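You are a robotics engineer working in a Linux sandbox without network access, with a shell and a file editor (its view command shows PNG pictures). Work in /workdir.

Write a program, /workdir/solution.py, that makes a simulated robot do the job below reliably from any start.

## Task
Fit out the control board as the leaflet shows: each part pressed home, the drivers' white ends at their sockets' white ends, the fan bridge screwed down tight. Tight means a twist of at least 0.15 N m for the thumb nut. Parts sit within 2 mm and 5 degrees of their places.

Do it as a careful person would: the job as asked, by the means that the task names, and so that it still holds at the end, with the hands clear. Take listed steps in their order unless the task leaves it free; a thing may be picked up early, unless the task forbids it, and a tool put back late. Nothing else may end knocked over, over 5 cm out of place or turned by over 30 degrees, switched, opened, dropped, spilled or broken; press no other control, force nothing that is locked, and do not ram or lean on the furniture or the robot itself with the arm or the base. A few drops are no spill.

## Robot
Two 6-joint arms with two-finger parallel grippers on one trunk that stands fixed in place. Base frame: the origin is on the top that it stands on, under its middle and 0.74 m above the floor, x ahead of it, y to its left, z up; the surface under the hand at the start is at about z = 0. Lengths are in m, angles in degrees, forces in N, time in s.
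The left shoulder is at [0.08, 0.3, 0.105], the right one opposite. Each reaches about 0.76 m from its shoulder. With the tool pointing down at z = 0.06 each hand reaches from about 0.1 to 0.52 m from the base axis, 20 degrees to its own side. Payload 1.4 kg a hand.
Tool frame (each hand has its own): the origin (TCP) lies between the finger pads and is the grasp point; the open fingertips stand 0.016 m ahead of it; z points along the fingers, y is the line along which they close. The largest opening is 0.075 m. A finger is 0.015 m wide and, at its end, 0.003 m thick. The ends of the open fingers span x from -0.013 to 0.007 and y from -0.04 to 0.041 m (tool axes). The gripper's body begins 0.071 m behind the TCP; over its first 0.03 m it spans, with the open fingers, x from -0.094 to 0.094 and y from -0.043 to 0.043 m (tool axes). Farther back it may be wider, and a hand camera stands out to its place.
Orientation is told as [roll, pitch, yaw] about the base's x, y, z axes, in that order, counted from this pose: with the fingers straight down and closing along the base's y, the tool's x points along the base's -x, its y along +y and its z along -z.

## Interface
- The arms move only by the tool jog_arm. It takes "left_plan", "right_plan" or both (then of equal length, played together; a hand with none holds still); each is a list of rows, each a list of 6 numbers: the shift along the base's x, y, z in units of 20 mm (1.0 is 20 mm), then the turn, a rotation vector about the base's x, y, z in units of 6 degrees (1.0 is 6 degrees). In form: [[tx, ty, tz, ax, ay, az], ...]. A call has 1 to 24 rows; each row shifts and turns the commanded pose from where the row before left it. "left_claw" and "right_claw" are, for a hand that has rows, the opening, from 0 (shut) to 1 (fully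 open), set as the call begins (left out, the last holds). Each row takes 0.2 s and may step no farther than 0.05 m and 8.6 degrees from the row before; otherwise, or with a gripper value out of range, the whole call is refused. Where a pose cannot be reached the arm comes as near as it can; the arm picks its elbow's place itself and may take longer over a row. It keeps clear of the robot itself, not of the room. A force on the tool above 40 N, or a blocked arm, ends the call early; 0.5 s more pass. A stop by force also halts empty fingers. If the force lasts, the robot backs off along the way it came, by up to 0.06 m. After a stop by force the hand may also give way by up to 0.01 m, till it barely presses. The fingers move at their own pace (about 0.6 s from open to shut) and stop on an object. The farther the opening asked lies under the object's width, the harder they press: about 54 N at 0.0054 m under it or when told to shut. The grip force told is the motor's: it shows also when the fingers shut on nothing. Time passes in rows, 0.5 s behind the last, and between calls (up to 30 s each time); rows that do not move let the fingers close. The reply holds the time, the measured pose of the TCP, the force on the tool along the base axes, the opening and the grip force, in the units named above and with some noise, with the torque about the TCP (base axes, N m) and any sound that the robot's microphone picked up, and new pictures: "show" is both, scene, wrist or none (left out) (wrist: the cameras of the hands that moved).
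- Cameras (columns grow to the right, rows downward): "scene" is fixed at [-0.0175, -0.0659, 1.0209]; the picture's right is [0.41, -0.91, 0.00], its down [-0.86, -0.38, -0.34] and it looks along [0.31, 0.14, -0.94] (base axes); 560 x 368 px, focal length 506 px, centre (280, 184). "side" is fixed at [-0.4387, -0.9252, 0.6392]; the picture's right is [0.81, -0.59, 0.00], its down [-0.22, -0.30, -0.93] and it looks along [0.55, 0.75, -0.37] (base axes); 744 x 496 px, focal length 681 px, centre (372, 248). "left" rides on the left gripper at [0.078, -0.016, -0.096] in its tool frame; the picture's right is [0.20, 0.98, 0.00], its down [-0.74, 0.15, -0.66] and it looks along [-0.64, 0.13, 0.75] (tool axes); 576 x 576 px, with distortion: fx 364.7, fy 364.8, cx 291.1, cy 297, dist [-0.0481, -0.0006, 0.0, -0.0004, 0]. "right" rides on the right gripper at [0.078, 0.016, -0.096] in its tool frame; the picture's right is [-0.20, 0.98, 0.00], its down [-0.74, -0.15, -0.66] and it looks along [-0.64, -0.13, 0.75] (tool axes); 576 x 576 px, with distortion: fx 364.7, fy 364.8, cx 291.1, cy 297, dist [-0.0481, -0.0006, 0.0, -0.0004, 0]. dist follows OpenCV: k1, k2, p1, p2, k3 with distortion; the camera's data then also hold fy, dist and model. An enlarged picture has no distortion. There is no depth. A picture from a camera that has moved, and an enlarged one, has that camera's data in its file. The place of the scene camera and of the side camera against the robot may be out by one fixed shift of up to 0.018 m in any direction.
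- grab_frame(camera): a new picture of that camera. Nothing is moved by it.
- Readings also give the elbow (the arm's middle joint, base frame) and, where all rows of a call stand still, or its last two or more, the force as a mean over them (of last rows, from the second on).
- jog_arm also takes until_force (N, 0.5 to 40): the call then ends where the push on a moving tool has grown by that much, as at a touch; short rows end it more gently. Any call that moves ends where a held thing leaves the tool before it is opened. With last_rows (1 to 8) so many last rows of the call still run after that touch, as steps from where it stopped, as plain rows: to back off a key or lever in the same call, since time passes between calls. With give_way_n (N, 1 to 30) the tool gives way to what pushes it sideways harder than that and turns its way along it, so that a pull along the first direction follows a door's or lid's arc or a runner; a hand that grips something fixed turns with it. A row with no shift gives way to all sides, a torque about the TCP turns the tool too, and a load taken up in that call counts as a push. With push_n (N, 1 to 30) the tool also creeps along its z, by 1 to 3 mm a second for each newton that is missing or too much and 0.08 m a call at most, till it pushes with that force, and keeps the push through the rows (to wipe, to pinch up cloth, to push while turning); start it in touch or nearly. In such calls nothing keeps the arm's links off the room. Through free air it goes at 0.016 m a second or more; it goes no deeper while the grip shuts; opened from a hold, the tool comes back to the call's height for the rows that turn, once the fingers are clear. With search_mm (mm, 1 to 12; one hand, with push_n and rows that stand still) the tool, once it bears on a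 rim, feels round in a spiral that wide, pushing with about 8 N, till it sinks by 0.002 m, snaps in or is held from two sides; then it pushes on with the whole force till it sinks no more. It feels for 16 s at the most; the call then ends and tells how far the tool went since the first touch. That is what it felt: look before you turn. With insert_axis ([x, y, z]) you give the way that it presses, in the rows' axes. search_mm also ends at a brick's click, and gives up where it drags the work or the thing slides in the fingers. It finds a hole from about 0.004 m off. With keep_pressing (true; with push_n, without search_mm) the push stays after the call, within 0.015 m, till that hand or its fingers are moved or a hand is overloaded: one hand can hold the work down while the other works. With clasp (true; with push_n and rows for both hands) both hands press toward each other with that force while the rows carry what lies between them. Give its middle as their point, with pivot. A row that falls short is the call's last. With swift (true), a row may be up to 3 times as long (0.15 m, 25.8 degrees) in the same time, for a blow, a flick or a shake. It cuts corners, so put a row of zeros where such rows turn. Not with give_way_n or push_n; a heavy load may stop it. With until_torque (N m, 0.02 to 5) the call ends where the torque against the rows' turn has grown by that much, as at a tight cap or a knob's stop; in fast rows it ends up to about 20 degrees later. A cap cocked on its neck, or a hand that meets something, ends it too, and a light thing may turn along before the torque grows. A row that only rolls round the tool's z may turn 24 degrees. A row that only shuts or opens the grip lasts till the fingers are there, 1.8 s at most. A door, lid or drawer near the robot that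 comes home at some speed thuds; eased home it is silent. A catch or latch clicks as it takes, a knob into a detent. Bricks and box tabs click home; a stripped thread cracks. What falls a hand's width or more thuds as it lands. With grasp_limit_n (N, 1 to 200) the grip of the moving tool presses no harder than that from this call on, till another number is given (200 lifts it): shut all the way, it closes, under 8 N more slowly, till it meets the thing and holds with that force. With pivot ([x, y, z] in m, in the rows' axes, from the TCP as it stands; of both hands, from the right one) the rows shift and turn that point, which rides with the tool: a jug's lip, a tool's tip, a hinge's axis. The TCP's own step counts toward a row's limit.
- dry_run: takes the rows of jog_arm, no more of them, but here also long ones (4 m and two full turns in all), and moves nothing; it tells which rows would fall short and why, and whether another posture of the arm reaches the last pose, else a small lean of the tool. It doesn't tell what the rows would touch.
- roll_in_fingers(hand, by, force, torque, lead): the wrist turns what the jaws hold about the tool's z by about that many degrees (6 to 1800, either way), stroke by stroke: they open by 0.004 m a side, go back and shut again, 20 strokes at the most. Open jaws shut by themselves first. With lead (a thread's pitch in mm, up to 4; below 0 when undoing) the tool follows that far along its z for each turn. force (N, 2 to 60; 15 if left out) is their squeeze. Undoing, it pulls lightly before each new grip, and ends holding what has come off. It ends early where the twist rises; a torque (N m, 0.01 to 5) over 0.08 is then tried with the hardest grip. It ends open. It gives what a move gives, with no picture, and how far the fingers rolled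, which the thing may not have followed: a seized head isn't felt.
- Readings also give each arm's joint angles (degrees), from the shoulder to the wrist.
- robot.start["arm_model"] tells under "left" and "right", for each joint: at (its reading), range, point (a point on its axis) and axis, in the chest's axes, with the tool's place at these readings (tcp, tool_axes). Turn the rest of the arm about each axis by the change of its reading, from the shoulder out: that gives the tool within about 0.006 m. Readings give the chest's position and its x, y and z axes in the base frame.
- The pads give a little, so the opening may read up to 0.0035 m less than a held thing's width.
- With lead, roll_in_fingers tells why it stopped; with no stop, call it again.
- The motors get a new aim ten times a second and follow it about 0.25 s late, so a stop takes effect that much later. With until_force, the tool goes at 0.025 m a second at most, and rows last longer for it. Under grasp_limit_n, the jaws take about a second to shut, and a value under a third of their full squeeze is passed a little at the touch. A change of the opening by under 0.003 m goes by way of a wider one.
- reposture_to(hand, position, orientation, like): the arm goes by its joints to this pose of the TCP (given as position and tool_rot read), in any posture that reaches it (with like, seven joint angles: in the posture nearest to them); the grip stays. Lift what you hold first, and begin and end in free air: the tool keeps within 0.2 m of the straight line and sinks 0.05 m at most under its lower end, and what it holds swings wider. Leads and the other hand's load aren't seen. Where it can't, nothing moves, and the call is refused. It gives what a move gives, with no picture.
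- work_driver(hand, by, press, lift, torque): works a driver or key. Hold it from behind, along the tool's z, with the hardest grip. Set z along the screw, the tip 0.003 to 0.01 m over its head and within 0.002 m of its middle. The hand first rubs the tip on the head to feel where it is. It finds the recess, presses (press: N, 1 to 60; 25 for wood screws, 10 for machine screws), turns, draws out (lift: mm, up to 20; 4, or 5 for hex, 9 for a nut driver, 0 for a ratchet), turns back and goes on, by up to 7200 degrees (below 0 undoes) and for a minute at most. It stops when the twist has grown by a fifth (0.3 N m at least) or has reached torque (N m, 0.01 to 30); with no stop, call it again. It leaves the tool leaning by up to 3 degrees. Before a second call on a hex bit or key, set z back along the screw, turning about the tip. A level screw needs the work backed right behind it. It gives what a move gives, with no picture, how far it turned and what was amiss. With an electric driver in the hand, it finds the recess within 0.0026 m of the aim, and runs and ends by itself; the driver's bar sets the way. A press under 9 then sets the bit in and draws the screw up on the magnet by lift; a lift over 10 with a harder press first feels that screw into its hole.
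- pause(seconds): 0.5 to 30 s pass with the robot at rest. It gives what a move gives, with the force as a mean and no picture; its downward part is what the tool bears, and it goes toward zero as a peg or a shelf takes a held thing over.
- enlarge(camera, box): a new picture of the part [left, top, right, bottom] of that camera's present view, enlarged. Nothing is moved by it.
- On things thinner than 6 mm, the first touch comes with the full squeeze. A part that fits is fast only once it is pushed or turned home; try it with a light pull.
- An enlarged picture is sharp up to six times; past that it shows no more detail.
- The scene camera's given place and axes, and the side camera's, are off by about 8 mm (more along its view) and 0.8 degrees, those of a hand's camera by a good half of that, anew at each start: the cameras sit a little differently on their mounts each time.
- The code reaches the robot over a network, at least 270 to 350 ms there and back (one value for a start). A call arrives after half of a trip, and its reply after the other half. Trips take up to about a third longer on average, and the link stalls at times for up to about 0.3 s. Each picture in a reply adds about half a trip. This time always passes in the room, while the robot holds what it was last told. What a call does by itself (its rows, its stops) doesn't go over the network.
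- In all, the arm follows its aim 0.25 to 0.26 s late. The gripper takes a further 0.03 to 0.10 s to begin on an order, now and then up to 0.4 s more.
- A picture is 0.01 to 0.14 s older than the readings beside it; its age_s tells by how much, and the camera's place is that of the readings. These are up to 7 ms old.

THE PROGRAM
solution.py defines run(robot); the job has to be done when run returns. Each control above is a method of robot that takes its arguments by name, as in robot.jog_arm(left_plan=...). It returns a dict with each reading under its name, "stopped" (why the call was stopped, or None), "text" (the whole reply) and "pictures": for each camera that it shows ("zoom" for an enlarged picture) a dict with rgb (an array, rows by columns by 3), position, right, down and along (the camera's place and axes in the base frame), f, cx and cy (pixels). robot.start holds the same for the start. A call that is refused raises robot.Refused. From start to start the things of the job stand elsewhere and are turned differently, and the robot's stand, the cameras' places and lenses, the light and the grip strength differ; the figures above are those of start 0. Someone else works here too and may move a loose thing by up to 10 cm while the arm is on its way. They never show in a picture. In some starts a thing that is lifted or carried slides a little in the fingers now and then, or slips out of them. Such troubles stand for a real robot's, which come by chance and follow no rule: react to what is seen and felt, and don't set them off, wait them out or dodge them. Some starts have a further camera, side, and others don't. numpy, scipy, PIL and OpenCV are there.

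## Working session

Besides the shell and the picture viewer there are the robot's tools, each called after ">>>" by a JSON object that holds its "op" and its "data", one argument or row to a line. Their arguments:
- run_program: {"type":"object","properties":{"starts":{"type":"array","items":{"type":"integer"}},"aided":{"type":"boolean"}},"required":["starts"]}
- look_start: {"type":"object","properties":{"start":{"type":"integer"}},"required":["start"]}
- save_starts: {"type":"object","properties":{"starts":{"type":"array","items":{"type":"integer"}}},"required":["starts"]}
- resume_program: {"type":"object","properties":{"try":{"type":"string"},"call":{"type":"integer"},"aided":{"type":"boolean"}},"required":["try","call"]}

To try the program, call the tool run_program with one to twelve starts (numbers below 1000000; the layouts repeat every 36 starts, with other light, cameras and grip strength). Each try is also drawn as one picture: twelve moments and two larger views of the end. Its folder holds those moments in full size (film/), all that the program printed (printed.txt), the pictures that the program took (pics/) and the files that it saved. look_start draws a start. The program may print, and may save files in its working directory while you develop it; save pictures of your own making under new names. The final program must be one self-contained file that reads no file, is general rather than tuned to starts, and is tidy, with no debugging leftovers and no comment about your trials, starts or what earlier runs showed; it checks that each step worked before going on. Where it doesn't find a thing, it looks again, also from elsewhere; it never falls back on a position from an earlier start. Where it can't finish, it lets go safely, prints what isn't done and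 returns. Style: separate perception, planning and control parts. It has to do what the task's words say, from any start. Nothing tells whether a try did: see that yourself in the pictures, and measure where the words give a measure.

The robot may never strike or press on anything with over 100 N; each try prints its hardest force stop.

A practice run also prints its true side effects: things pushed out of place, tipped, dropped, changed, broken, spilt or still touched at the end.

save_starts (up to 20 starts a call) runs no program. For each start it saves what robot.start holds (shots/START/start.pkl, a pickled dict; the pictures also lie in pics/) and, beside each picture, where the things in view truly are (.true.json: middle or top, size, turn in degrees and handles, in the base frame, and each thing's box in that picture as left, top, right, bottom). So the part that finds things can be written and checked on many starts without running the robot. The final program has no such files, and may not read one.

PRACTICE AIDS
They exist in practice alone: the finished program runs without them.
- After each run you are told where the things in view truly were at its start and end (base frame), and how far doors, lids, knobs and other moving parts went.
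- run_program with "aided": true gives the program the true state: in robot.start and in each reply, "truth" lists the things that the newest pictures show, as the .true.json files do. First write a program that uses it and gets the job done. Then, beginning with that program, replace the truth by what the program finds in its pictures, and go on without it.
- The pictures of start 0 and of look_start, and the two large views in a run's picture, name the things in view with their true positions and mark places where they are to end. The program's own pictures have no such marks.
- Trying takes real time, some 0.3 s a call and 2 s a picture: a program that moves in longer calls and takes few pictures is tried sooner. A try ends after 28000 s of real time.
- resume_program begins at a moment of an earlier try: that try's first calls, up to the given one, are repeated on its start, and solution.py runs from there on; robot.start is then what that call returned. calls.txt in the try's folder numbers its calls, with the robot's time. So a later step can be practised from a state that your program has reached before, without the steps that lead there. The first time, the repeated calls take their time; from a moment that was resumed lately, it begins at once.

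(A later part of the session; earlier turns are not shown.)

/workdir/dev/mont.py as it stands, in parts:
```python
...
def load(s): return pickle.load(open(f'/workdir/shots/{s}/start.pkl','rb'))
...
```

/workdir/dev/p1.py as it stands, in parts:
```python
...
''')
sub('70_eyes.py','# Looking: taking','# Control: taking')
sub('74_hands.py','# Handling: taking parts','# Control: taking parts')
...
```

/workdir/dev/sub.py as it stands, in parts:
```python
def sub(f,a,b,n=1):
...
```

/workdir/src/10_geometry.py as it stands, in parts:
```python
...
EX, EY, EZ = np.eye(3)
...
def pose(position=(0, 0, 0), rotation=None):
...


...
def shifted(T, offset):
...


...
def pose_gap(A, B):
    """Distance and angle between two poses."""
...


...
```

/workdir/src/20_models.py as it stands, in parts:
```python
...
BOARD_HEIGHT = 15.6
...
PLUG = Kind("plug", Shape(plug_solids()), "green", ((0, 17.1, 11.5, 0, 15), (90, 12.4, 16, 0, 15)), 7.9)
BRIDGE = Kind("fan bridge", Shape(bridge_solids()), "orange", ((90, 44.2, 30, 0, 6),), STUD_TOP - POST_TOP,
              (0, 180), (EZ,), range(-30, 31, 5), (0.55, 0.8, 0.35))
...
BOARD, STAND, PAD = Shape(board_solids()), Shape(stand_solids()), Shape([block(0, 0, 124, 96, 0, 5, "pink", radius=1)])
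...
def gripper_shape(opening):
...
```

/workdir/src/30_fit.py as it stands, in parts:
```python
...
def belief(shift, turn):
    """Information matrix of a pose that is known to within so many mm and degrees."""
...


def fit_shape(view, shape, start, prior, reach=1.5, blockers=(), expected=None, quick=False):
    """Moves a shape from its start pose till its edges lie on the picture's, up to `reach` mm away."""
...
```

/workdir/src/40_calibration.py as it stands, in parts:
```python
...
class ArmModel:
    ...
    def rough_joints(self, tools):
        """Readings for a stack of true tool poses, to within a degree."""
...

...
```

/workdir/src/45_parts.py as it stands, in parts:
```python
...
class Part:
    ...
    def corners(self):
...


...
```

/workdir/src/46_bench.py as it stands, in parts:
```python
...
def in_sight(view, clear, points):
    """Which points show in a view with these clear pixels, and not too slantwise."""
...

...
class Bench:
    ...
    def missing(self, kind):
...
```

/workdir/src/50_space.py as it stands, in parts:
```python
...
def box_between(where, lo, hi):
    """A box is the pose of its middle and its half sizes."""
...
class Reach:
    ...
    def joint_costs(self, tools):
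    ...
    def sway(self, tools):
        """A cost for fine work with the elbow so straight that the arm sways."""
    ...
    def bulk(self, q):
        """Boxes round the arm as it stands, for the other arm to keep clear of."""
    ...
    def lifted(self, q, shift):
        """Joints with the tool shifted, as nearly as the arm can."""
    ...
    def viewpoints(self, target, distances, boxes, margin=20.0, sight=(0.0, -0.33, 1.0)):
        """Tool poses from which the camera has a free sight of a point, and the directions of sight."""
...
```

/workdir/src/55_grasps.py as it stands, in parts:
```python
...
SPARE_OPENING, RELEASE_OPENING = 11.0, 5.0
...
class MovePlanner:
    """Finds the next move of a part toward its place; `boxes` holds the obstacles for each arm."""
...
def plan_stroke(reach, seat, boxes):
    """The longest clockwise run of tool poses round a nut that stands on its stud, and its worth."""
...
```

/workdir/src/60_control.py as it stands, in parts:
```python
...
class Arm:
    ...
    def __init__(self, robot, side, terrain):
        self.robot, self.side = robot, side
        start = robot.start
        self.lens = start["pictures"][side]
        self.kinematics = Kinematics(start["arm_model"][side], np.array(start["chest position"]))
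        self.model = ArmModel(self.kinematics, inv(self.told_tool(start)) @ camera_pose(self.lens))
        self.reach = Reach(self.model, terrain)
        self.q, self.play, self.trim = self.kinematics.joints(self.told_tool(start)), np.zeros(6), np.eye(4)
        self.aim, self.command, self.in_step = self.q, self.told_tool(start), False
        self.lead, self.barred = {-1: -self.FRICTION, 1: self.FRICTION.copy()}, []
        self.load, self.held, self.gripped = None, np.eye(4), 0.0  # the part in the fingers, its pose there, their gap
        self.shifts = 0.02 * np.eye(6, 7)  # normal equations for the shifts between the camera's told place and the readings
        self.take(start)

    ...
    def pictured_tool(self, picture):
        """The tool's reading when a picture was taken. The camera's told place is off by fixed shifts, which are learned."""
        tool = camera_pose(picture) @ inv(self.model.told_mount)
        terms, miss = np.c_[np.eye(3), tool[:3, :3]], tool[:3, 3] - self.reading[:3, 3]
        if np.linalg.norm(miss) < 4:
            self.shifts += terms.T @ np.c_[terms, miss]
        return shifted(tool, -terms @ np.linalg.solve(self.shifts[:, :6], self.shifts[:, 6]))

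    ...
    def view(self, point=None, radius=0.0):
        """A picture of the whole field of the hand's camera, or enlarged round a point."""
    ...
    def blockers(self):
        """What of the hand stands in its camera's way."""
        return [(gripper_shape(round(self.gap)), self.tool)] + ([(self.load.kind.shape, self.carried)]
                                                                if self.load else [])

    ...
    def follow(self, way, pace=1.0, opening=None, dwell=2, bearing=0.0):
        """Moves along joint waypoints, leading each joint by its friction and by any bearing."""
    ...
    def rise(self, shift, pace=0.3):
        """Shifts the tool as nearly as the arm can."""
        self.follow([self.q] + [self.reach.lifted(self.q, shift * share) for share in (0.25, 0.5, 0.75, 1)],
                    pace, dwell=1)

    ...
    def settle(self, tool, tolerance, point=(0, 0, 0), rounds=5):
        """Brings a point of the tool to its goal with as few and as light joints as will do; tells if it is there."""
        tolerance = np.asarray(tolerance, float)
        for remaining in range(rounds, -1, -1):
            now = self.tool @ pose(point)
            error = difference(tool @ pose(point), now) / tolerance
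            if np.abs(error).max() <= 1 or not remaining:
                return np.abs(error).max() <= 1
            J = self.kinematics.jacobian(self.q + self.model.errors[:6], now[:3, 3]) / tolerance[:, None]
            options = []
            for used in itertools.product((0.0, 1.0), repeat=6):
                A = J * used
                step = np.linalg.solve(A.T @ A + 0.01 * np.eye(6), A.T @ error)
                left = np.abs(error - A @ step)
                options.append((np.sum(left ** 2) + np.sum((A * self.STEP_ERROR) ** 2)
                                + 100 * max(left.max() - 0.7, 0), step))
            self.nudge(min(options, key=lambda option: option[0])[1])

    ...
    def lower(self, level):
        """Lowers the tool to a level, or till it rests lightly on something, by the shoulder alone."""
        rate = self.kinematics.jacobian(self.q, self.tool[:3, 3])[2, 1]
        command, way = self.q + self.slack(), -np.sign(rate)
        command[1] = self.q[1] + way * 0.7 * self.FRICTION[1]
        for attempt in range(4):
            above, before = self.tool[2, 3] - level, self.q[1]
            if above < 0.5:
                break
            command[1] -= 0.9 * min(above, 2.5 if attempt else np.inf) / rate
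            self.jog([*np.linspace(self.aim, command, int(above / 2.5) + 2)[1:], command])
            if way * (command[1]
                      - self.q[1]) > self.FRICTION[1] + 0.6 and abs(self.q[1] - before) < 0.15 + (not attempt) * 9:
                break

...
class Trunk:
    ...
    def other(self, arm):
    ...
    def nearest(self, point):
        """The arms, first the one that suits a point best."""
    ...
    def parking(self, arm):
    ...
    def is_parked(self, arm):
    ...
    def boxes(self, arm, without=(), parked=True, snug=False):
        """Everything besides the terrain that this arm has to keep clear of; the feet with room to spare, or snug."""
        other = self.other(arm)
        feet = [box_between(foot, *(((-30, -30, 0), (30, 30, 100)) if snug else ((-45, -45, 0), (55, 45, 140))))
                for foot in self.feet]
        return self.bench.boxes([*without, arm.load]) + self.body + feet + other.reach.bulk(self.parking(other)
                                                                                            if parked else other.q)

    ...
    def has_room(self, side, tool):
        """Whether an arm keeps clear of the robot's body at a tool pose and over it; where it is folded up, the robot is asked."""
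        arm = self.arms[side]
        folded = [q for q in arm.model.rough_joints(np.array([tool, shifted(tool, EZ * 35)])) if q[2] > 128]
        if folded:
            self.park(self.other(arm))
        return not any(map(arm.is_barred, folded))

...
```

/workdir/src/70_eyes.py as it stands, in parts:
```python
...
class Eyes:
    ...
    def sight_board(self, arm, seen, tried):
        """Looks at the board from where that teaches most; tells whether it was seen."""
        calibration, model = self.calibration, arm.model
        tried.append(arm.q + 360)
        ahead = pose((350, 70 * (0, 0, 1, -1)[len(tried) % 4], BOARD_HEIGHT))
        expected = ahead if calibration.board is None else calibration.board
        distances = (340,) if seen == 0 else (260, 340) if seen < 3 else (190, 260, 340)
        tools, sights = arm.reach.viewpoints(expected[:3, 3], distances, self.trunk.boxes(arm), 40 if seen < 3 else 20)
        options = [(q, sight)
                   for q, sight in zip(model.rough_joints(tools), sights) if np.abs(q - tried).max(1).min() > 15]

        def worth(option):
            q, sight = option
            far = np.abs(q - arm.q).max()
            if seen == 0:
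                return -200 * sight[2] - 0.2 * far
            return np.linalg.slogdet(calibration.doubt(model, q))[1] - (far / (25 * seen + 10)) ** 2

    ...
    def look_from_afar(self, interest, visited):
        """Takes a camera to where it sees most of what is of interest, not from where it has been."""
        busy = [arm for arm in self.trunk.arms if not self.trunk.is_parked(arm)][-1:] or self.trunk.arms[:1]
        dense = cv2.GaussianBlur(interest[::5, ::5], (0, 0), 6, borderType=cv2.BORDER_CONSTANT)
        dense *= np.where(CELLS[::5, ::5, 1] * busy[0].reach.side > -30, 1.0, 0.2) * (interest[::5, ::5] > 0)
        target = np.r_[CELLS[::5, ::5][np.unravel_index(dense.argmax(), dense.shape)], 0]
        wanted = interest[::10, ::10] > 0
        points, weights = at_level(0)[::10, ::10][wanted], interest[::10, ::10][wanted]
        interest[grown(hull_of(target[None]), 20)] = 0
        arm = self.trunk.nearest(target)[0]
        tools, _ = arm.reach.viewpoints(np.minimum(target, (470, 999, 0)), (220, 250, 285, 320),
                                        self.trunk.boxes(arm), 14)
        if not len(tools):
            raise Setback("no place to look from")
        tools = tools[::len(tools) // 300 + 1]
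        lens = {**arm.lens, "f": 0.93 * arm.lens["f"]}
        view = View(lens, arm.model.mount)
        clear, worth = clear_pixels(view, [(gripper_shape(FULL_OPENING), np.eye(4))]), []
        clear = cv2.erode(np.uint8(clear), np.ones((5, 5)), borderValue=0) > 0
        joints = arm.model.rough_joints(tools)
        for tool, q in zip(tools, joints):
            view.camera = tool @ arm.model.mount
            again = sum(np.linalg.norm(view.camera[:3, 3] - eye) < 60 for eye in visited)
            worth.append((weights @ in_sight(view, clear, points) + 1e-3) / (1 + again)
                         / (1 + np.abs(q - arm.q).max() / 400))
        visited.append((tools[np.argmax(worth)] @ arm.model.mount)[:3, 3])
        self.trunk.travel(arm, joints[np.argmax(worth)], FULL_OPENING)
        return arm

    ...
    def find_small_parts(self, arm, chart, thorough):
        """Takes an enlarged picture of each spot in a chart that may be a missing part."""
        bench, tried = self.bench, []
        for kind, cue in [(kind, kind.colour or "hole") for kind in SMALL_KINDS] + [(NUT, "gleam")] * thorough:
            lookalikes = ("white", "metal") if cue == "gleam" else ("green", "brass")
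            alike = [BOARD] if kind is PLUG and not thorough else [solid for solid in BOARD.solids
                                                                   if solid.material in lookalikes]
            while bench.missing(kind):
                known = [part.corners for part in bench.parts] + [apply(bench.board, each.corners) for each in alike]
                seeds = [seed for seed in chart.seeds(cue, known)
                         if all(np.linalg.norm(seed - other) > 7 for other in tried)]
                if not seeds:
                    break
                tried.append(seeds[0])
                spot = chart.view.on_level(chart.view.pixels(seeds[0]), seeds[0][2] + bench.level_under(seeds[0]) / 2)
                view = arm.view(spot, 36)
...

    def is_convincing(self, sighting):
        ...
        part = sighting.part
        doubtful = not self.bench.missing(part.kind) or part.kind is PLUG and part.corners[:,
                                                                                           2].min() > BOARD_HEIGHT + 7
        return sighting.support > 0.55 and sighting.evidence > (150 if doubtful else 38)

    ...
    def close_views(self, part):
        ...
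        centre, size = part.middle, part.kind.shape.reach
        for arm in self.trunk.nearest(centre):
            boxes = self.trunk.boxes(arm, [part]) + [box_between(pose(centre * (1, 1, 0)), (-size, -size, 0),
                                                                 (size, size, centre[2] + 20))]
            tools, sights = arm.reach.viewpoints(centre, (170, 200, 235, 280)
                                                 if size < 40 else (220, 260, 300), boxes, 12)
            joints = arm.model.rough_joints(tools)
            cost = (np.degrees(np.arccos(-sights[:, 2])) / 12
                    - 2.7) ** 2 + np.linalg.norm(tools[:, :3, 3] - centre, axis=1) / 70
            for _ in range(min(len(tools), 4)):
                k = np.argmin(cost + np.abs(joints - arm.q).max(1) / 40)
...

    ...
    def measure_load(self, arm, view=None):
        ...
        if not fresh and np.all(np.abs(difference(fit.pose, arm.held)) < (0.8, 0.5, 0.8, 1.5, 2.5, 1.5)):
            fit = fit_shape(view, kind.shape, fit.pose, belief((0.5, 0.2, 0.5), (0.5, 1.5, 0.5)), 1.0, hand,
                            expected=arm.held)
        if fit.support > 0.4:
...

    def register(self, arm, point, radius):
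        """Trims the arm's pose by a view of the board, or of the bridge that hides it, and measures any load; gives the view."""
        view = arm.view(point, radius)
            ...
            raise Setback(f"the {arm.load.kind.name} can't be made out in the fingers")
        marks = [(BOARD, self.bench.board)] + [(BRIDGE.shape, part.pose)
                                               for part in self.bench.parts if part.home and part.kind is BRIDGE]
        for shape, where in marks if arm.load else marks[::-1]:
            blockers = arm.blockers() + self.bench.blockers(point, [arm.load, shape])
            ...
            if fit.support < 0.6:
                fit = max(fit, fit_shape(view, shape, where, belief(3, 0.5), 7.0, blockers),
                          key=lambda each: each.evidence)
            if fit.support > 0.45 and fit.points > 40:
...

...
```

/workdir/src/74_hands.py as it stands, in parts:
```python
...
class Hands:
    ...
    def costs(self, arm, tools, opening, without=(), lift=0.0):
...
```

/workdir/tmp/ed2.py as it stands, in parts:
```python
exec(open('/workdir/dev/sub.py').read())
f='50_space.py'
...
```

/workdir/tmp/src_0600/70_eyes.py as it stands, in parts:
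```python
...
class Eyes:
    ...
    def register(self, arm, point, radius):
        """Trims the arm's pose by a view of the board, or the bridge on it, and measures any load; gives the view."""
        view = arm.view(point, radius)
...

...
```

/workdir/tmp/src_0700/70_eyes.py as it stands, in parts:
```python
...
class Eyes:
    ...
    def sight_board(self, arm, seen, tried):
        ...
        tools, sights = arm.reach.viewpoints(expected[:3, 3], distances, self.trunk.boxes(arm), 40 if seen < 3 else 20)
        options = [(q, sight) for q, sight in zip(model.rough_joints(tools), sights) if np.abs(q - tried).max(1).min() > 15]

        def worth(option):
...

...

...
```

```bash
cd /workdir; cat src/74_hands.py src/80_job.py
```

```text
# ======================================================================================
# Control: taking parts, setting them down and putting them home
# ======================================================================================

PUSHES = (10, 16, 22, 27, 31)
FINGERTIPS = np.array([-0.8, 0, 16])
NUT_TWIST = 0.28  # N m as read, mean of two readings; friction in the wrist takes a little of it


def clear_height(tool, part):
    """How far a tool at a part has to rise for its fingertips to be well over it."""
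    return part.corners[:, 2].max() - apply(tool, FINGER_CORNERS)[:, 2].min() + 16


class Hands:
    """The steps of the work; each one checks its outcome and raises a Setback if that is amiss."""

    def __init__(self, eyes):
        self.eyes, self.trunk, self.bench = eyes, eyes.trunk, eyes.bench

    def costs(self, arm, tools, opening, without=(), lift=0.0):
        return arm.reach.costs(tools, arm.reach.hand(opening), self.trunk.boxes(arm, without), lift, least=-0.7)

    # Taking and setting down

    def reach_round(self, part, move):
        """Brings the open fingers round a part."""
        arm, opening, part.pose = self.trunk.arms[move.arm], move.width + move.spare, move.source
        goal = part.pose @ move.grasp
        way_up = unit(EZ - goal[:3, 1] * goal[2, 1])
        height = clear_height(goal, part)
        self.trunk.travel(arm, arm.joints_for(shifted(goal, way_up * height)), opening)
        if not self.eyes.refit(arm, part):
            raise Setback(f"the {part.kind.name} is no longer where it was")
        seen = part.pose
        self.bench.ground(part)
        arm.trim = part.pose @ inv(seen) @ arm.trim
        planned, goal = goal, part.pose @ move.grasp
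        if np.any(np.array(pose_gap(goal, planned)) > 4) and np.isinf(self.costs(arm, shifted(goal, 2 * EZ)[None],
                                                                                 opening, [part])):
            raise Setback(f"the {part.kind.name} has shifted")
        fine = min(move.spare / 12, 0.8)
        over = shifted(goal, way_up * (height - 11))
        arm.glide(over)
        arm.settle(over, (2.5 * fine, 2.5 * fine, 3, 1.5, 1.5, 2), rounds=2)
        ready = arm.raised(goal, 3.0)
        arm.glide(ready, 0.15)
        arm.settle(ready, (fine, fine, 1.8, 1.2, 1.2, 1.5), rounds=3)
        to_the_table = apply(goal, FINGER_CORNERS)[:, 2].min() < part.corners[:, 2].min() + 2.2
        arm.lower(goal[2, 3] - 4.5 * to_the_table)
        return arm

    def pick(self, part, move):
        part.misses += 1
        arm = self.reach_round(part, move)
        for _ in range(2):
            with suppress(Setback):
                arm.grip(0.0)
                break
        if not (1 if move.rough else move.width - 4.5) < arm.gap < move.width + 2:
            arm.grip(move.width + move.spare)
            raise Setback(f"the {part.kind.name} was not gripped")
        arm.load, arm.held, arm.gripped = part, inv(arm.tool) @ part.pose, arm.gap
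        if self.way_out(arm).any():
            self.work_loose(arm)
        self.lift(arm)
        if not self.eyes.measure_load(arm) and not move.rough:
            raise Setback(f"the {part.kind.name} can't be made out in the fingers")
        part.misses = 0
        return arm

    def way_out(self, arm):
        return way_out(arm.load.kind, arm.carried, self.bench.board)

    def work_loose(self, arm):
        """Draws a load that is caught in the printed board out sideways, twisting it to and fro till it gives."""
        start, outward = arm.carried, unit(self.way_out(arm))
        for stroke in range(40):
            origin = arm.carried[:3, 3]
            twisted = pose((*origin[:2], start[2, 3]), rot(EZ * 16 * (-1) ** stroke) @ start[:3, :3])
            bearing = arm.bearing(9 * outward + 6 * EZ, origin)
            arm.follow([arm.q, arm.joints_for(twisted @ inv(arm.held))], dwell=0, bearing=bearing)
            if np.linalg.norm(arm.carried[:3, 3] - origin) > 12:
                break
        arm.relax()

    def lift(self, arm):
        """Raises the hand; a load that turns out to be caught is let go of where it is."""
        level = arm.tool[2, 3]
        arm.rise(EZ * 32)
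        if arm.load and (arm.lag > 14 and arm.tool[2, 3] < level + 16 or self.way_out(arm).any()):
            name = arm.load.kind.name
            arm.relax()
            self.let_go(arm, RELEASE_OPENING)
            raise Setback(f"the {name} is caught")

    def let_go(self, arm, spare):
        """Opens the fingers and draws them up and away."""
        part, part.pose = arm.load, arm.carried
        part.covariance = np.linalg.inv(belief(2, 3))
        arm.load = None
        arm.grip(arm.gap + 1 + spare)
        arm.rise(EZ * clear_height(arm.tool, part))

    def set_down(self, arm, target=None):
        """Sets the load down at the target, or else wherever it can rest."""
        part = arm.load
        spots = free_spots(self.trunk.boxes(arm), self.bench.terrain, arm.tool[:3, 3], part.kind.shape.reach)
        targets = [resting_pose(part.kind, spot, up, heading) for up in part.kind.rests for spot in spots
                   for heading in range(0, 360, 20)]
        targets = np.array([part.pose] + targets + ([] if target is None else [target]))
        costs = np.min([self.costs(arm, pose(EZ * drop) @ targets @ inv(arm.held), arm.gap + RELEASE_OPENING) + drop
                        for drop in (2.5, 6)], axis=0)
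        costs[0] = min(costs[0] + 25, 99)
        if target is not None:
            costs[:-1] += 10 + 10 * np.linalg.norm(targets[:-1, 2, :3] - target[2, :3], axis=1)
        target = targets[costs.argmin()]
        self.trunk.travel(arm, arm.joints_for(shifted(target @ inv(arm.held), EZ * 26)))
        self.eyes.measure_load(arm)
        goal = target @ inv(arm.held)
        ready = arm.raised(goal, 5.0)
        arm.glide(ready, 0.2)
        arm.settle(ready, (3, 3, 2.5, 0.8, 0.8, 3), rounds=3)
        arm.lower(goal[2, 3] - 1.5)
        self.let_go(arm, 10)
        self.bench.ground(part)

    # Putting home

    def line_up(self, arm, seat):
        """Brings the load's pins, or its holes, just over their place."""
        kind = arm.load.kind
        entry = shifted(seat, EZ * kind.pins)
        shift, tilt, turn = kind.leeway
        for attempt in range(7):
            self.eyes.register(arm, entry[:3, 3], kind.shape.reach + 22)
            goal = arm.raised(entry @ inv(arm.held), 3.5)
            tip = apply(arm.held, EZ * kind.shape.lo[:, 2].min())
            tolerance = np.array([shift, shift, 1.5, tilt, tilt, turn]) * (1.4 + 0.45 * max(attempt - 2, 0))
            if arm.settle(goal, tolerance, tip, rounds=0):
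                return
            if pose_gap(arm.tool, goal)[0] > 4:
                arm.glide(shifted(goal, EZ * 1.5), 0.15)
            arm.settle(goal, tolerance / 1.4, tip)
        raise Setback(f"the {kind.name} could not be lined up")

    def insert(self, arm, seat):
        """Puts the load into its place as far as the hand can follow; tells whether it snapped home."""
        kind = arm.load.kind
        seats, heights = like_poses(kind, seat), np.arange(0, kind.pins - 1.4, 0.75)
        costs = np.array([self.costs(arm, pose(EZ * (height + 1)) @ seats @ inv(arm.held), arm.gap + 2) + height
                          for height in heights])
        entries = pose(EZ * kind.pins) @ seats @ inv(arm.held)
        costs += arm.reach.joint_costs(entries) + arm.reach.sway(entries) + np.nan_to_num(np.abs(arm.model.rough_joints(entries)[:, 5])) / 60
        if np.isinf(costs.min()):
            raise Setback(f"the {kind.name} sits badly in the fingers")
        seat = seats[costs.min(0).argmin()]
        floor = heights[np.isfinite(costs[:, costs.min(0).argmin()])][0]
        self.trunk.travel(arm, arm.joints_for(shifted(seat @ inv(arm.held), EZ * (kind.pins + 16))))
        for _ in range(4):
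            self.line_up(arm, seat)
            snapped = self.slip_on(arm, seat) if kind in (BRIDGE, NUT) else self.push_in(arm, seat, floor)
            if snapped is not None:
                arm.relax()
                return snapped
            arm.rise(EZ * 9, 0.15)
        raise Setback(f"the {kind.name} would not go in")

    def push_in(self, arm, seat, floor):
        """Pushes the load in, no lower than the floor; None if it missed, else whether it snapped home."""
        kind = arm.load.kind
        arm.lower(arm.tool[2, 3] - (arm.carried[2, 3] - seat[2, 3]) + max(kind.pins - 3, floor))
        for force in PUSHES if angle_between(arm.tool[:3, 2], -EZ) < 30 else PUSHES[:2]:
            if floor and arm.carried[2, 3] - seat[2, 3] < floor + 0.3:
                break
            if arm.push(force, arm.carried[:3, 3]):
                return True
            if force == PUSHES[0] and arm.carried[2, 3] - seat[2, 3] > kind.pins - 2.5:
                self.eyes.register(arm, seat[:3, 3], kind.shape.reach + 22)
                if arm.carried[2, 3] - seat[2, 3] > kind.pins - 0.9:
                    return None
        return False

    def slip_on(self, arm, seat):
        """Lowers the load over its studs; None if it missed, else False, as nothing snaps."""
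        kind = arm.load.kind
        arm.lower(arm.tool[2, 3] - (arm.carried[2, 3] - seat[2, 3]) + kind.pins - 4.5)
        self.eyes.register(arm, seat[:3, 3], kind.shape.reach + 22)
        ends = apply(arm.carried, [(x, 0, 0) for x in (POST_X if kind is BRIDGE else [0])])
        if ends[:, 2].max() - seat[2, 3] > kind.pins - 0.9:
            return None
        if kind is BRIDGE:
            arm.glide(seat @ inv(arm.held), 0.1)
            arm.push(4, arm.carried[:3, 3])
        return False

    def hover(self, part, seat):
        """Brings the fingertips, a little apart, over a part that stands in its place; gives the arm and the tool's pose on the part."""
        shape = part.kind.shape
        top, opening = apply(seat, EZ * shape.hi[:, 2].max()), 2 * shape.hi[:, 0].max() - 8.5
        turns = np.array(list(itertools.product((-90, 90), range(-16, 17, 4))))
        tools = np.array([pose(top, seat[:3, :3] @ rot(EZ * heading) @ rot(EY * lean) @ DOWN) @ pose(-FINGERTIPS)
                          for heading, lean in turns])
        costs = np.array([self.costs(arm, tools, opening, [part], part.kind.pins + 4) + np.abs(turns[:, 1]) / 2
                          + self.trunk.is_parked(arm)
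                          for arm in self.trunk.arms])
        side, k = np.unravel_index(costs.argmin(), costs.shape)
        if np.isinf(costs[side, k]):
            raise Setback(f"the {part.kind.name} can't be reached from above")
        arm = self.trunk.arms[side]
        self.trunk.travel(arm, arm.joints_for(shifted(tools[k], EZ * (part.kind.pins + 22))), opening)
        return arm, tools[k]

    def press(self, arm, part, tool):
        """Presses a part home with the fingertips."""
        goal = shifted(tool, apply(part.pose, EZ * part.kind.shape.hi[:, 2].max()) - apply(tool, FINGERTIPS))
        ready = arm.raised(goal, 4.0)
        arm.glide(ready, 0.2)
        arm.settle(ready, (0.8, 0.8, 2, 1.5, 1.5, 4), FINGERTIPS, rounds=3)
        arm.lower(goal[2, 3] - 1.5)
        snapped = any(arm.push(force, apply(arm.tool, FINGERTIPS)) for force in PUSHES)
        arm.relax()
        arm.rise(EZ * 26)
        return snapped

    def screw_down(self, nut, seat):
        """Turns a nut that stands on its stud, stroke by stroke, till it is down and tight."""
        plans = [plan_stroke(arm.reach, seat, self.trunk.boxes(arm, [nut])) for arm in self.trunk.arms]
        arm, (_, run) = max(zip(self.trunk.arms, plans),
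                            key=lambda option: option[1][0] - 30 * self.trunk.is_parked(option[0]))
        if len(run) * STROKE_STEP < 60:
            raise Setback("there is no room to turn the thumb nut")
        opening, tight_strokes, heights = NUT.holds[0][1] + SPARE_OPENING, 0, []
        patience = int(2 * 360 / (len(run) * STROKE_STEP)) + 3
        self.trunk.travel(arm, arm.joints_for(shifted(run[0], EZ * 36)), opening)
        while len(heights) <= patience or min(heights[-patience:]) < min(heights[:-patience]) - 0.2:
            offset = self.eyes.check_seat(arm, nut, seat)
            if offset is None or np.hypot(*offset[:2]) > 3:
                raise Setback("the thumb nut is not on its stud")
            if tight_strokes and offset[2] < min(1 + 0.8 * tight_strokes, 3.4):
                return arm.rise(EZ * 30)
            heights.append(offset[2])
            tools = pose((*offset[:2], max(offset[2], 0))) @ run
            if arm.tool[2, 3] > tools[0, 2, 3] + 4:
                arm.glide(tools[0], 0.2)
            arm.settle(tools[0], (0.6, 0.6, 1.5, 1.5, 1.5, 5), EZ * 7, rounds=3)
            tight = self.stroke(arm, tools, opening, 5 if offset[2] < 3.0 else len(run))
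            tight_strokes = tight_strokes + 1 if tight else 0
        raise Setback("the thumb nut did not get tight")

    def stroke(self, arm, tools, opening, at_a_time):
        """Grips a nut, turns it through these tool poses or till it is tight, lets go and turns back; tells if it is tight."""
        way, twists = np.array([arm.joints_for(tool) for tool in tools]), [0.0, 0.0]
        try:
            arm.grip(0.0)
            turning = way + (arm.q - way[0]) * (1, 1, 1, 1, 1, 0)
            for first in range(1, len(way), at_a_time):
                arm.follow([arm.q, *turning[first:first + at_a_time]], bearing=arm.bearing(-6 * EZ, arm.tool[:3, 3]))
                twists.append(arm.torque[2])
                if np.mean(twists[-2:]) > NUT_TWIST:
                    break
        finally:
            arm.grip(opening)
        arm.follow([arm.q, *way[:first + at_a_time - 1][::-1]])
        return np.mean(twists[-2:]) > NUT_TWIST

    # After a setback

    def back_off(self, arm):
        if arm.load and abs(arm.gap - arm.gripped) > 3.5:
            self.eyes.lose(arm.load, arm.carried[:3, 3])
            arm.load = None
        for _ in range(2):
            with suppress(Setback):
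                arm.relax()
                if arm.tool[2, 3] < 85:
                    self.lift(arm)
                break

    def recover(self):
        """Gets both hands empty and into free air."""
        for arm in self.trunk.arms:
            if not self.trunk.is_parked(arm) or arm.load:
                arm.reach.shunned.append(arm.q)
                self.back_off(arm)
            for _ in range(4):
                if arm.load:
                    try:
                        self.set_down(arm)
                    except Setback:
                        self.back_off(arm)
            if arm.load:
                with suppress(Setback):
                    lowest = apply(arm.carried, arm.load.kind.shape.corners)[:, 2].min()
                    arm.glide(shifted(arm.tool, EZ * (self.bench.level_under(arm.tool[:3, 3]) - lowest)), 0.15)
                with suppress(Setback):
                    self.let_go(arm, RELEASE_OPENING)


# ======================================================================================
# The job
# ======================================================================================

def stands_in(part, seat):
    """Whether a part has entered its place."""
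    offset = offset_from(part.kind, part.pose, seat)
    return np.hypot(*offset[:2]) < 3.5 and offset[2] < part.kind.pins + 0.5 and np.linalg.norm(offset[3:]) < 27


def is_seated(offset):
    return offset is not None and np.hypot(*offset[:2]) < 1.9 and abs(offset[2]) < 1.4 and np.linalg.norm(offset[3:5]) < 4


class Job:
    def __init__(self, robot):
        self.bench = Bench()
        self.trunk = Trunk(robot, self.bench)
        self.eyes = Eyes(self.trunk)
        self.hands = Hands(self.eyes)
        self.undone = [name for step in STEPS for name, _, _ in step]
        self.patience = 30  # setbacks after which the job is given up

    def carry_out(self):
        """Does the leaflet's steps in their order, up to one that can't be done."""
        self.eyes.calibrate()
        self.eyes.survey()
        for step in STEPS:
            for name, kind, place in 2 * step:
                if name in self.undone and self.fit(name, kind, self.bench.board @ pose(place)):
                    self.undone.remove(name)
            if any(name in self.undone for name, _, _ in step):
                return

    def fit(self, name, kind, seat):
        """Brings a part of this kind home, move by move; tells whether that worked."""
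        part = None
        for arm in self.trunk.arms:
            arm.reach.shunned.clear()
        for _ in range(min(10, self.patience)):
            try:
                while self.bench.last_seen:
                    lost, near = self.bench.last_seen.popitem()
                    self.eyes.survey(near, [lost])
                if not self.bench.loose(kind):
                    self.eyes.survey(seat[:3, 3], [kind])
                if not self.bench.loose(kind):
                    print(f"{name}: no {kind.name} was found")
                    return False
                if part not in self.bench.loose(kind):
                    part = min(self.bench.loose(kind), key=lambda each: not stands_in(each, seat) and (
                        300 * each.setbacks + np.linalg.norm(each.middle - seat[:3, 3])))
                if self.advance(part, seat):
                    part.home = True
                    return True
            except Setback as setback:
                print(f"{name}: {setback}; trying again")
                self.hands.recover()
                self.patience -= 1
                if part is not None:
                    part.setbacks, part = part.setbacks + 1, None
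        return False

    def advance(self, part, seat):
        """Makes the next move of a part; tells whether it is home now."""
        self.eyes.inspect(part)
        if stands_in(part, seat) and part.kind is not BRIDGE and (part.kind is NUT or part.setbacks % 3 < 2):
            return self.finish(part, seat)
        others = [other for other in self.bench.loose() if other is not part]
        target = bounding_boxes(part.kind.shape, seat)
        hindering = [other for other in others
                     if box_gaps(other.corners[None], np.zeros(len(other.corners)), target, 9).min() < 4]
        move = None if hindering else self.next_move(part, seat)
        if move is None:
            if self.eyes.look_round(part.middle):
                return False
            part, move = self.room_for(part, seat, hindering or others)
        arm = self.hands.pick(part, move)
        if not move.final:
            part.rests += (move.target[2, :3],)
            self.hands.set_down(arm, move.target)
            return False
        snapped = self.hands.insert(arm, seat)
        self.hands.let_go(arm, RELEASE_OPENING)
        offset = self.eyes.check_seat(arm, part, seat)
        if is_seated(offset) and (snapped or part.kind is BRIDGE):
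            return True
        if offset is None or part.kind is BRIDGE or not stands_in(part, seat):
            raise Setback(f"the {part.kind.name} does not sit in its place")
        return self.finish(part, seat)

    def planners(self, part, rough):
        """Planners for a part: with the fingers opened wide, then less."""
        boxes = [self.trunk.boxes(arm, [part], snug=rough) for arm in self.trunk.arms]
        spots = free_spots(boxes[0], self.bench.terrain, part.middle, part.kind.shape.reach)
        grasps = pinches_of(part.kind, part.pose) if rough else grasps_of(part.kind)
        return [MovePlanner([arm.reach for arm in self.trunk.arms], part.kind, grasps, boxes,
                            self.bench.board, spots, spare)
                for spare in (SPARE_OPENING, RELEASE_OPENING)]

    def plan(self, part, wanted, rough=False):
        """The first move that one of a part's planners gives and for which the arm has room, or None."""
        moves = (wanted(planner) for planner in self.planners(part, rough))
        return next((move for move in moves if move and self.trunk.has_room(move.arm, move.source @ move.grasp)), None)

    def plan_clearing(self, part):
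        return self.plan(part, lambda planner: planner.clear_away(part.pose, self.trunk.has_room), rough=True)

    def next_move(self, part, seat):
        """A move that gets a part on toward its place, or None."""
        move = self.plan_clearing(part) if part.misses % 3 == 2 else None
        move = move or self.plan(part, lambda planner: planner.toward(part.pose, seat, part.rests))
        if move is None and part.pose[2, 2] < 0.9:
            move = self.plan(part, lambda planner: planner.aside(part.pose, 0.45))
        return move

    def room_for(self, part, seat, others):
        """Which part to set aside, and how: the nearest to this part or to its place, or else the part itself."""
        def distance(other):
            return min(np.linalg.norm(other.middle - point)
                       for point in (part.middle, seat[:3, 3])) - other.kind.shape.reach

        for other in sorted(others, key=distance):
            if distance(other) < 45 + part.kind.shape.reach:
                self.eyes.inspect(other)
                if move := self.plan(other, lambda planner: planner.aside(other.pose)) or self.plan_clearing(other):
                    return other, move
        if move := self.plan_clearing(part):
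            return part, move
        raise Setback(f"there is no way to take the {part.kind.name}")

    def finish(self, part, seat):
        """Gets a part home that already stands in its place."""
        if part.kind is NUT:
            self.hands.screw_down(part, seat)
            return True
        arm, tool = self.hands.hover(part, seat)
        offset = self.eyes.check_seat(arm, part, seat)
        for _ in range(2):
            if offset is None or not stands_in(part, seat):
                break
            self.hands.press(arm, part, tool)
            offset = self.eyes.check_seat(arm, part, seat)
            if is_seated(offset):
                return True
        raise Setback(f"the {part.kind.name} did not go home")


def run(robot):
    job = Job(robot)
    try:
        job.carry_out()
    except Setback as setback:
        print(f"Stopped: {setback}")
    finally:
        job.hands.recover()
        for arm in job.trunk.arms:
            with suppress(Setback):
                job.trunk.park(arm)
        print("Not done: " + ", ".join(job.undone) if job.undone else "The board is fitted out.")
```

```bash
cd /workdir; cat > tmp/ed3.py <<'EOF'
exec(open('/workdir/dev/sub.py').read())
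f='60_control.py'
sub(f,'''        self.shifts = 0.02 * np.eye(6, 7)  # normal equations for the shifts between the camera's told place and the readings''','''        self.shifts = 0.02 * np.eye(6, 7)  # normal equations for the shifts between told camera places and readings''')
sub(f,'''"""The tool's reading when a picture was taken. The camera's told place is off by fixed shifts, which are learned."""''','''"""The tool's reading when a picture was taken; the camera's told place has fixed shifts, which are learned."""''')
sub(f,'''        return [(gripper_shape(round(self.gap)), self.tool)] + ([(self.load.kind.shape, self.carried)]
                                                                if self.load else [])''','''        load = [(self.load.kind.shape, self.carried)] if self.load else []
        return [(gripper_shape(round(self.gap)), self.tool)] + load''')
sub(f,'''        self.follow([self.q] + [self.reach.lifted(self.q, shift * share) for share in (0.25, 0.5, 0.75, 1)],
                    pace, dwell=1)''','''        way = [self.reach.lifted(self.q, shift * share) for share in (0.25, 0.5, 0.75, 1)]
        self.follow([self.q] + way, pace, dwell=1)''')
sub(f,'''                options.append((np.sum(left ** 2) + np.sum((A * self.STEP_ERROR) ** 2)
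                                + 100 * max(left.max() - 0.7, 0), step))''','''                cost = np.sum(left ** 2) + np.sum((A * self.STEP_ERROR) ** 2) + 100 * max(left.max() - 0.7, 0)
                options.append((cost, step))''')
sub(f,'''            if way * (command[1]
                      - self.q[1]) > self.FRICTION[1] + 0.6 and abs(self.q[1] - before) < 0.15 + (not attempt) * 9:
''','''            held_back = way * (command[1] - self.q[1]) > self.FRICTION[1] + 0.6
            if held_back and abs(self.q[1] - before) < 0.15 + (not attempt) * 9:
''')
sub(f,'''        feet = [box_between(foot, *(((-30, -30, 0), (30, 30, 100)) if snug else ((-45, -45, 0), (55, 45, 140))))
                for foot in self.feet]
        return self.bench.boxes([*without, arm.load]) + self.body + feet + other.reach.bulk(self.parking(other)
                                                                                            if parked else other.q)''','''        bulk = other.reach.bulk(self.parking(other) if parked else other.q)
        lo, hi = ((-30, -30, 0), (30, 30, 100)) if snug else ((-45, -45, 0), (55, 45, 140))
        feet = [box_between(foot, lo, hi) for foot in self.feet]
        return self.bench.boxes([*without, arm.load]) + self.body + feet + bulk''')
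sub(f,'''"""Whether an arm keeps clear of the robot's body at a tool pose and over it; where it is folded up, the robot is asked."""''','''"""Whether an arm keeps clear of the body at a tool pose and over it; of a folded arm, the robot is asked."""''')
f='70_eyes.py'
sub(f,'''        options = [(q, sight)
                   for q, sight in zip(model.rough_joints(tools), sights) if np.abs(q - tried).max(1).min() > 15]''','''        options = [(q, sight) for q, sight in zip(model.rough_joints(tools), sights)
                   if np.abs(q - tried).max(1).min() > 15]''')
sub(f,'''        tools, _ = arm.reach.viewpoints(np.minimum(target, (470, 999, 0)), (220, 250, 285, 320),
                                        self.trunk.boxes(arm), 14)''','''        aim = np.minimum(target, (470, np.inf, 0))
        tools, _ = arm.reach.viewpoints(aim, (220, 250, 285, 320), self.trunk.boxes(arm), 14)''')
sub(f,'''            worth.append((weights @ in_sight(view, clear, points) + 1e-3) / (1 + again)
                         / (1 + np.abs(q - arm.q).max() / 400))''','''            seen = weights @ in_sight(view, clear, points) + 1e-3
            worth.append(seen / (1 + again) / (1 + np.abs(q - arm.q).max() / 400))''')
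sub(f,'''            lookalikes = ("white", "metal") if cue == "gleam" else ("green", "brass")
            alike = [BOARD] if kind is PLUG and not thorough else [solid for solid in BOARD.solids
                                                                   if solid.material in lookalikes]
''','''            materials = ("white", "metal") if cue == "gleam" else ("green", "brass")
            lookalikes = [solid for solid in BOARD.solids if solid.material in materials]
            alike = [BOARD] if kind is PLUG and not thorough else lookalikes
''')
sub(f,'''        doubtful = not self.bench.missing(part.kind) or part.kind is PLUG and part.corners[:,
                                                                                           2].min() > BOARD_HEIGHT + 7
''','''        may_be_socket = part.kind is PLUG and part.corners[:, 2].min() > BOARD_HEIGHT + 7
        doubtful = not self.bench.missing(part.kind) or may_be_socket
''')
sub(f,'''        for arm in self.trunk.nearest(centre):
            boxes = self.trunk.boxes(arm, [part]) + [box_between(pose(centre * (1, 1, 0)), (-size, -size, 0),
                                                                 (size, size, centre[2] + 20))]
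            tools, sights = arm.reach.viewpoints(centre, (170, 200, 235, 280)
                                                 if size < 40 else (220, 260, 300), boxes, 12)
            joints = arm.model.rough_joints(tools)
            cost = (np.degrees(np.arccos(-sights[:, 2])) / 12
                    - 2.7) ** 2 + np.linalg.norm(tools[:, :3, 3] - centre, axis=1) / 70
''','''        around = box_between(pose(centre * (1, 1, 0)), (-size, -size, 0), (size, size, centre[2] + 20))
        distances = (170, 200, 235, 280) if size < 40 else (220, 260, 300)
        for arm in self.trunk.nearest(centre):
            tools, sights = arm.reach.viewpoints(centre, distances, self.trunk.boxes(arm, [part]) + [around], 12)
            joints, slants = arm.model.rough_joints(tools), np.degrees(np.arccos(-sights[:, 2]))
            cost = (slants / 12 - 2.7) ** 2 + np.linalg.norm(tools[:, :3, 3] - centre, axis=1) / 70
''')
sub(f,'''            fit = fit_shape(view, kind.shape, fit.pose, belief((0.5, 0.2, 0.5), (0.5, 1.5, 0.5)), 1.0, hand,
                            expected=arm.held)''','''            firm = belief((0.5, 0.2, 0.5), (0.5, 1.5, 0.5))
            fit = fit_shape(view, kind.shape, fit.pose, firm, 1.0, hand, expected=arm.held)''')
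sub(f,'''"""Trims the arm's pose by a view of the board, or of the bridge that hides it, and measures any load; gives the view."""''','''"""Trims the arm's pose by a view of the board, or the bridge on it, and measures any load; gives the view."""''')
sub(f,'''        marks = [(BOARD, self.bench.board)] + [(BRIDGE.shape, part.pose)
                                               for part in self.bench.parts if part.home and part.kind is BRIDGE]
''','''        marks = [(BOARD, self.bench.board)]
        marks += [(BRIDGE.shape, part.pose) for part in self.bench.parts if part.home and part.kind is BRIDGE]
''')
sub(f,'''                fit = max(fit, fit_shape(view, shape, where, belief(3, 0.5), 7.0, blockers),
                          key=lambda each: each.evidence)''','''                wider = fit_shape(view, shape, where, belief(3, 0.5), 7.0, blockers)
                fit = max(fit, wider, key=lambda each: each.evidence)''')
f='74_hands.py'
sub(f,'''        if np.any(np.array(pose_gap(goal, planned)) > 4) and np.isinf(self.costs(arm, shifted(goal, 2 * EZ)[None],
                                                                                 opening, [part])):
''','''        changed = max(pose_gap(goal, planned)) > 4
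        if changed and np.isinf(self.costs(arm, shifted(goal, 2 * EZ)[None], opening, [part])):
''')
sub(f,'''        costs += arm.reach.joint_costs(entries) + arm.reach.sway(entries) + np.nan_to_num(np.abs(arm.model.rough_joints(entries)[:, 5])) / 60
''','''        rolls = np.nan_to_num(np.abs(arm.model.rough_joints(entries)[:, 5]))
        costs += arm.reach.joint_costs(entries) + arm.reach.sway(entries) + rolls / 60
''')
sub(f,'''"""Brings the fingertips, a little apart, over a part that stands in its place; gives the arm and the tool's pose on the part."""''','''"""Brings the fingertips over a part that stands in its place; gives the arm and the tool's pose on the part."""''')
sub(f,'''        costs = np.array([self.costs(arm, tools, opening, [part], part.kind.pins + 4) + np.abs(turns[:, 1]) / 2
                          + self.trunk.is_parked(arm)
                          for arm in self.trunk.arms])
''','''        costs = np.array([self.costs(arm, tools, opening, [part], part.kind.pins + 4) + self.trunk.is_parked(arm)
                          for arm in self.trunk.arms]) + np.abs(turns[:, 1]) / 2
''')
sub(f,'''        plans = [plan_stroke(arm.reach, seat, self.trunk.boxes(arm, [nut])) for arm in self.trunk.arms]
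        arm, (_, run) = max(zip(self.trunk.arms, plans),
                            key=lambda option: option[1][0] - 30 * self.trunk.is_parked(option[0]))
''','''        plans = {arm: plan_stroke(arm.reach, seat, self.trunk.boxes(arm, [nut])) for arm in self.trunk.arms}
        arm = max(plans, key=lambda each: plans[each][0] - 30 * self.trunk.is_parked(each))
        _, run = plans[arm]
''')
sub(f,'''"""Grips a nut, turns it through these tool poses or till it is tight, lets go and turns back; tells if it is tight."""''','''"""Turns a nut through these tool poses or till it is tight, lets go and turns back; tells if it is tight."""''')
f='80_job.py'
sub(f,'''    return offset is not None and np.hypot(*offset[:2]) < 1.9 and abs(offset[2]) < 1.4 and np.linalg.norm(offset[3:5]) < 4
''','''    if offset is None:
        return False
    return np.hypot(*offset[:2]) < 1.9 and abs(offset[2]) < 1.4 and np.linalg.norm(offset[3:5]) < 4
''')
sub(f,'''        return [MovePlanner([arm.reach for arm in self.trunk.arms], part.kind, grasps, boxes,
                            self.bench.board, spots, spare)
                for spare in (SPARE_OPENING, RELEASE_OPENING)]''','''        reaches = [arm.reach for arm in self.trunk.arms]
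        return [MovePlanner(reaches, part.kind, grasps, boxes, self.bench.board, spots, spare)
                for spare in (SPARE_OPENING, RELEASE_OPENING)]''')
sub(f,'''            return min(np.linalg.norm(other.middle - point)
                       for point in (part.middle, seat[:3, 3])) - other.kind.shape.reach
''','''            return np.linalg.norm(other.middle - [part.middle, seat[:3, 3]], axis=1).min() - other.kind.shape.reach
''')
EOF
python3 tmp/ed3.py; awk 'length>120 {print FILENAME": "FNR": "length}' src/*.py; dev/build.sh; python3 dev/lint.py; timeout 200 python3 dev/t104.py 14 | tail -20
```

```text
2821 solution.py
unused []
undefined ['refusal', 'setback']
material ground
14 blue driver@[226. 211.   8.] up[-1.   0.  -0.1] Move(12.7 L w20+11 lean 33>-50 [174. 105.] up[-0.  0.  1.] q3 140 | Move(1.0 R w15+11 lean -11>-5 final up[0. 0. 1.] q3 66
14 blue fuse@[192.   7.   2.] up[0.  1.  0.1] Move(21.7 R w19+11 lean 2>2 [178.  59.] up[0. 1. 0.] q3 109 | Move(7.8 R w19+11 lean 32>-55 final up[0. 0. 1.] q3 77
14 blue fuse@[185. -61.   2.] up[0.  1.  0.1] Move(21.7 L w19+11 lean 2>2 [176. 108.] up[0. 1. 0.] q3 77 | Move(7.8 L w19+11 lean 32>-55 final up[0. 0. 1.] q3 107
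14 cpu 62
```

```bash
cd /workdir; cp -r src tmp/src_0700b; cat dev/build.sh; dev/build.sh dev/hooks.py dev/cap.py; cat dev/cap.py; df -h /workdir | tail -1
```

```text
#!/bin/bash
# build.sh [dev files...]: sources, then any development additions
cd /workdir; cat src/*.py "$@" > solution.py; python3 -m py_compile solution.py && wc -l solution.py
2961 solution.py
State.cap = 2900
/dev/vda        252G  7.6G   74G  10% /
```

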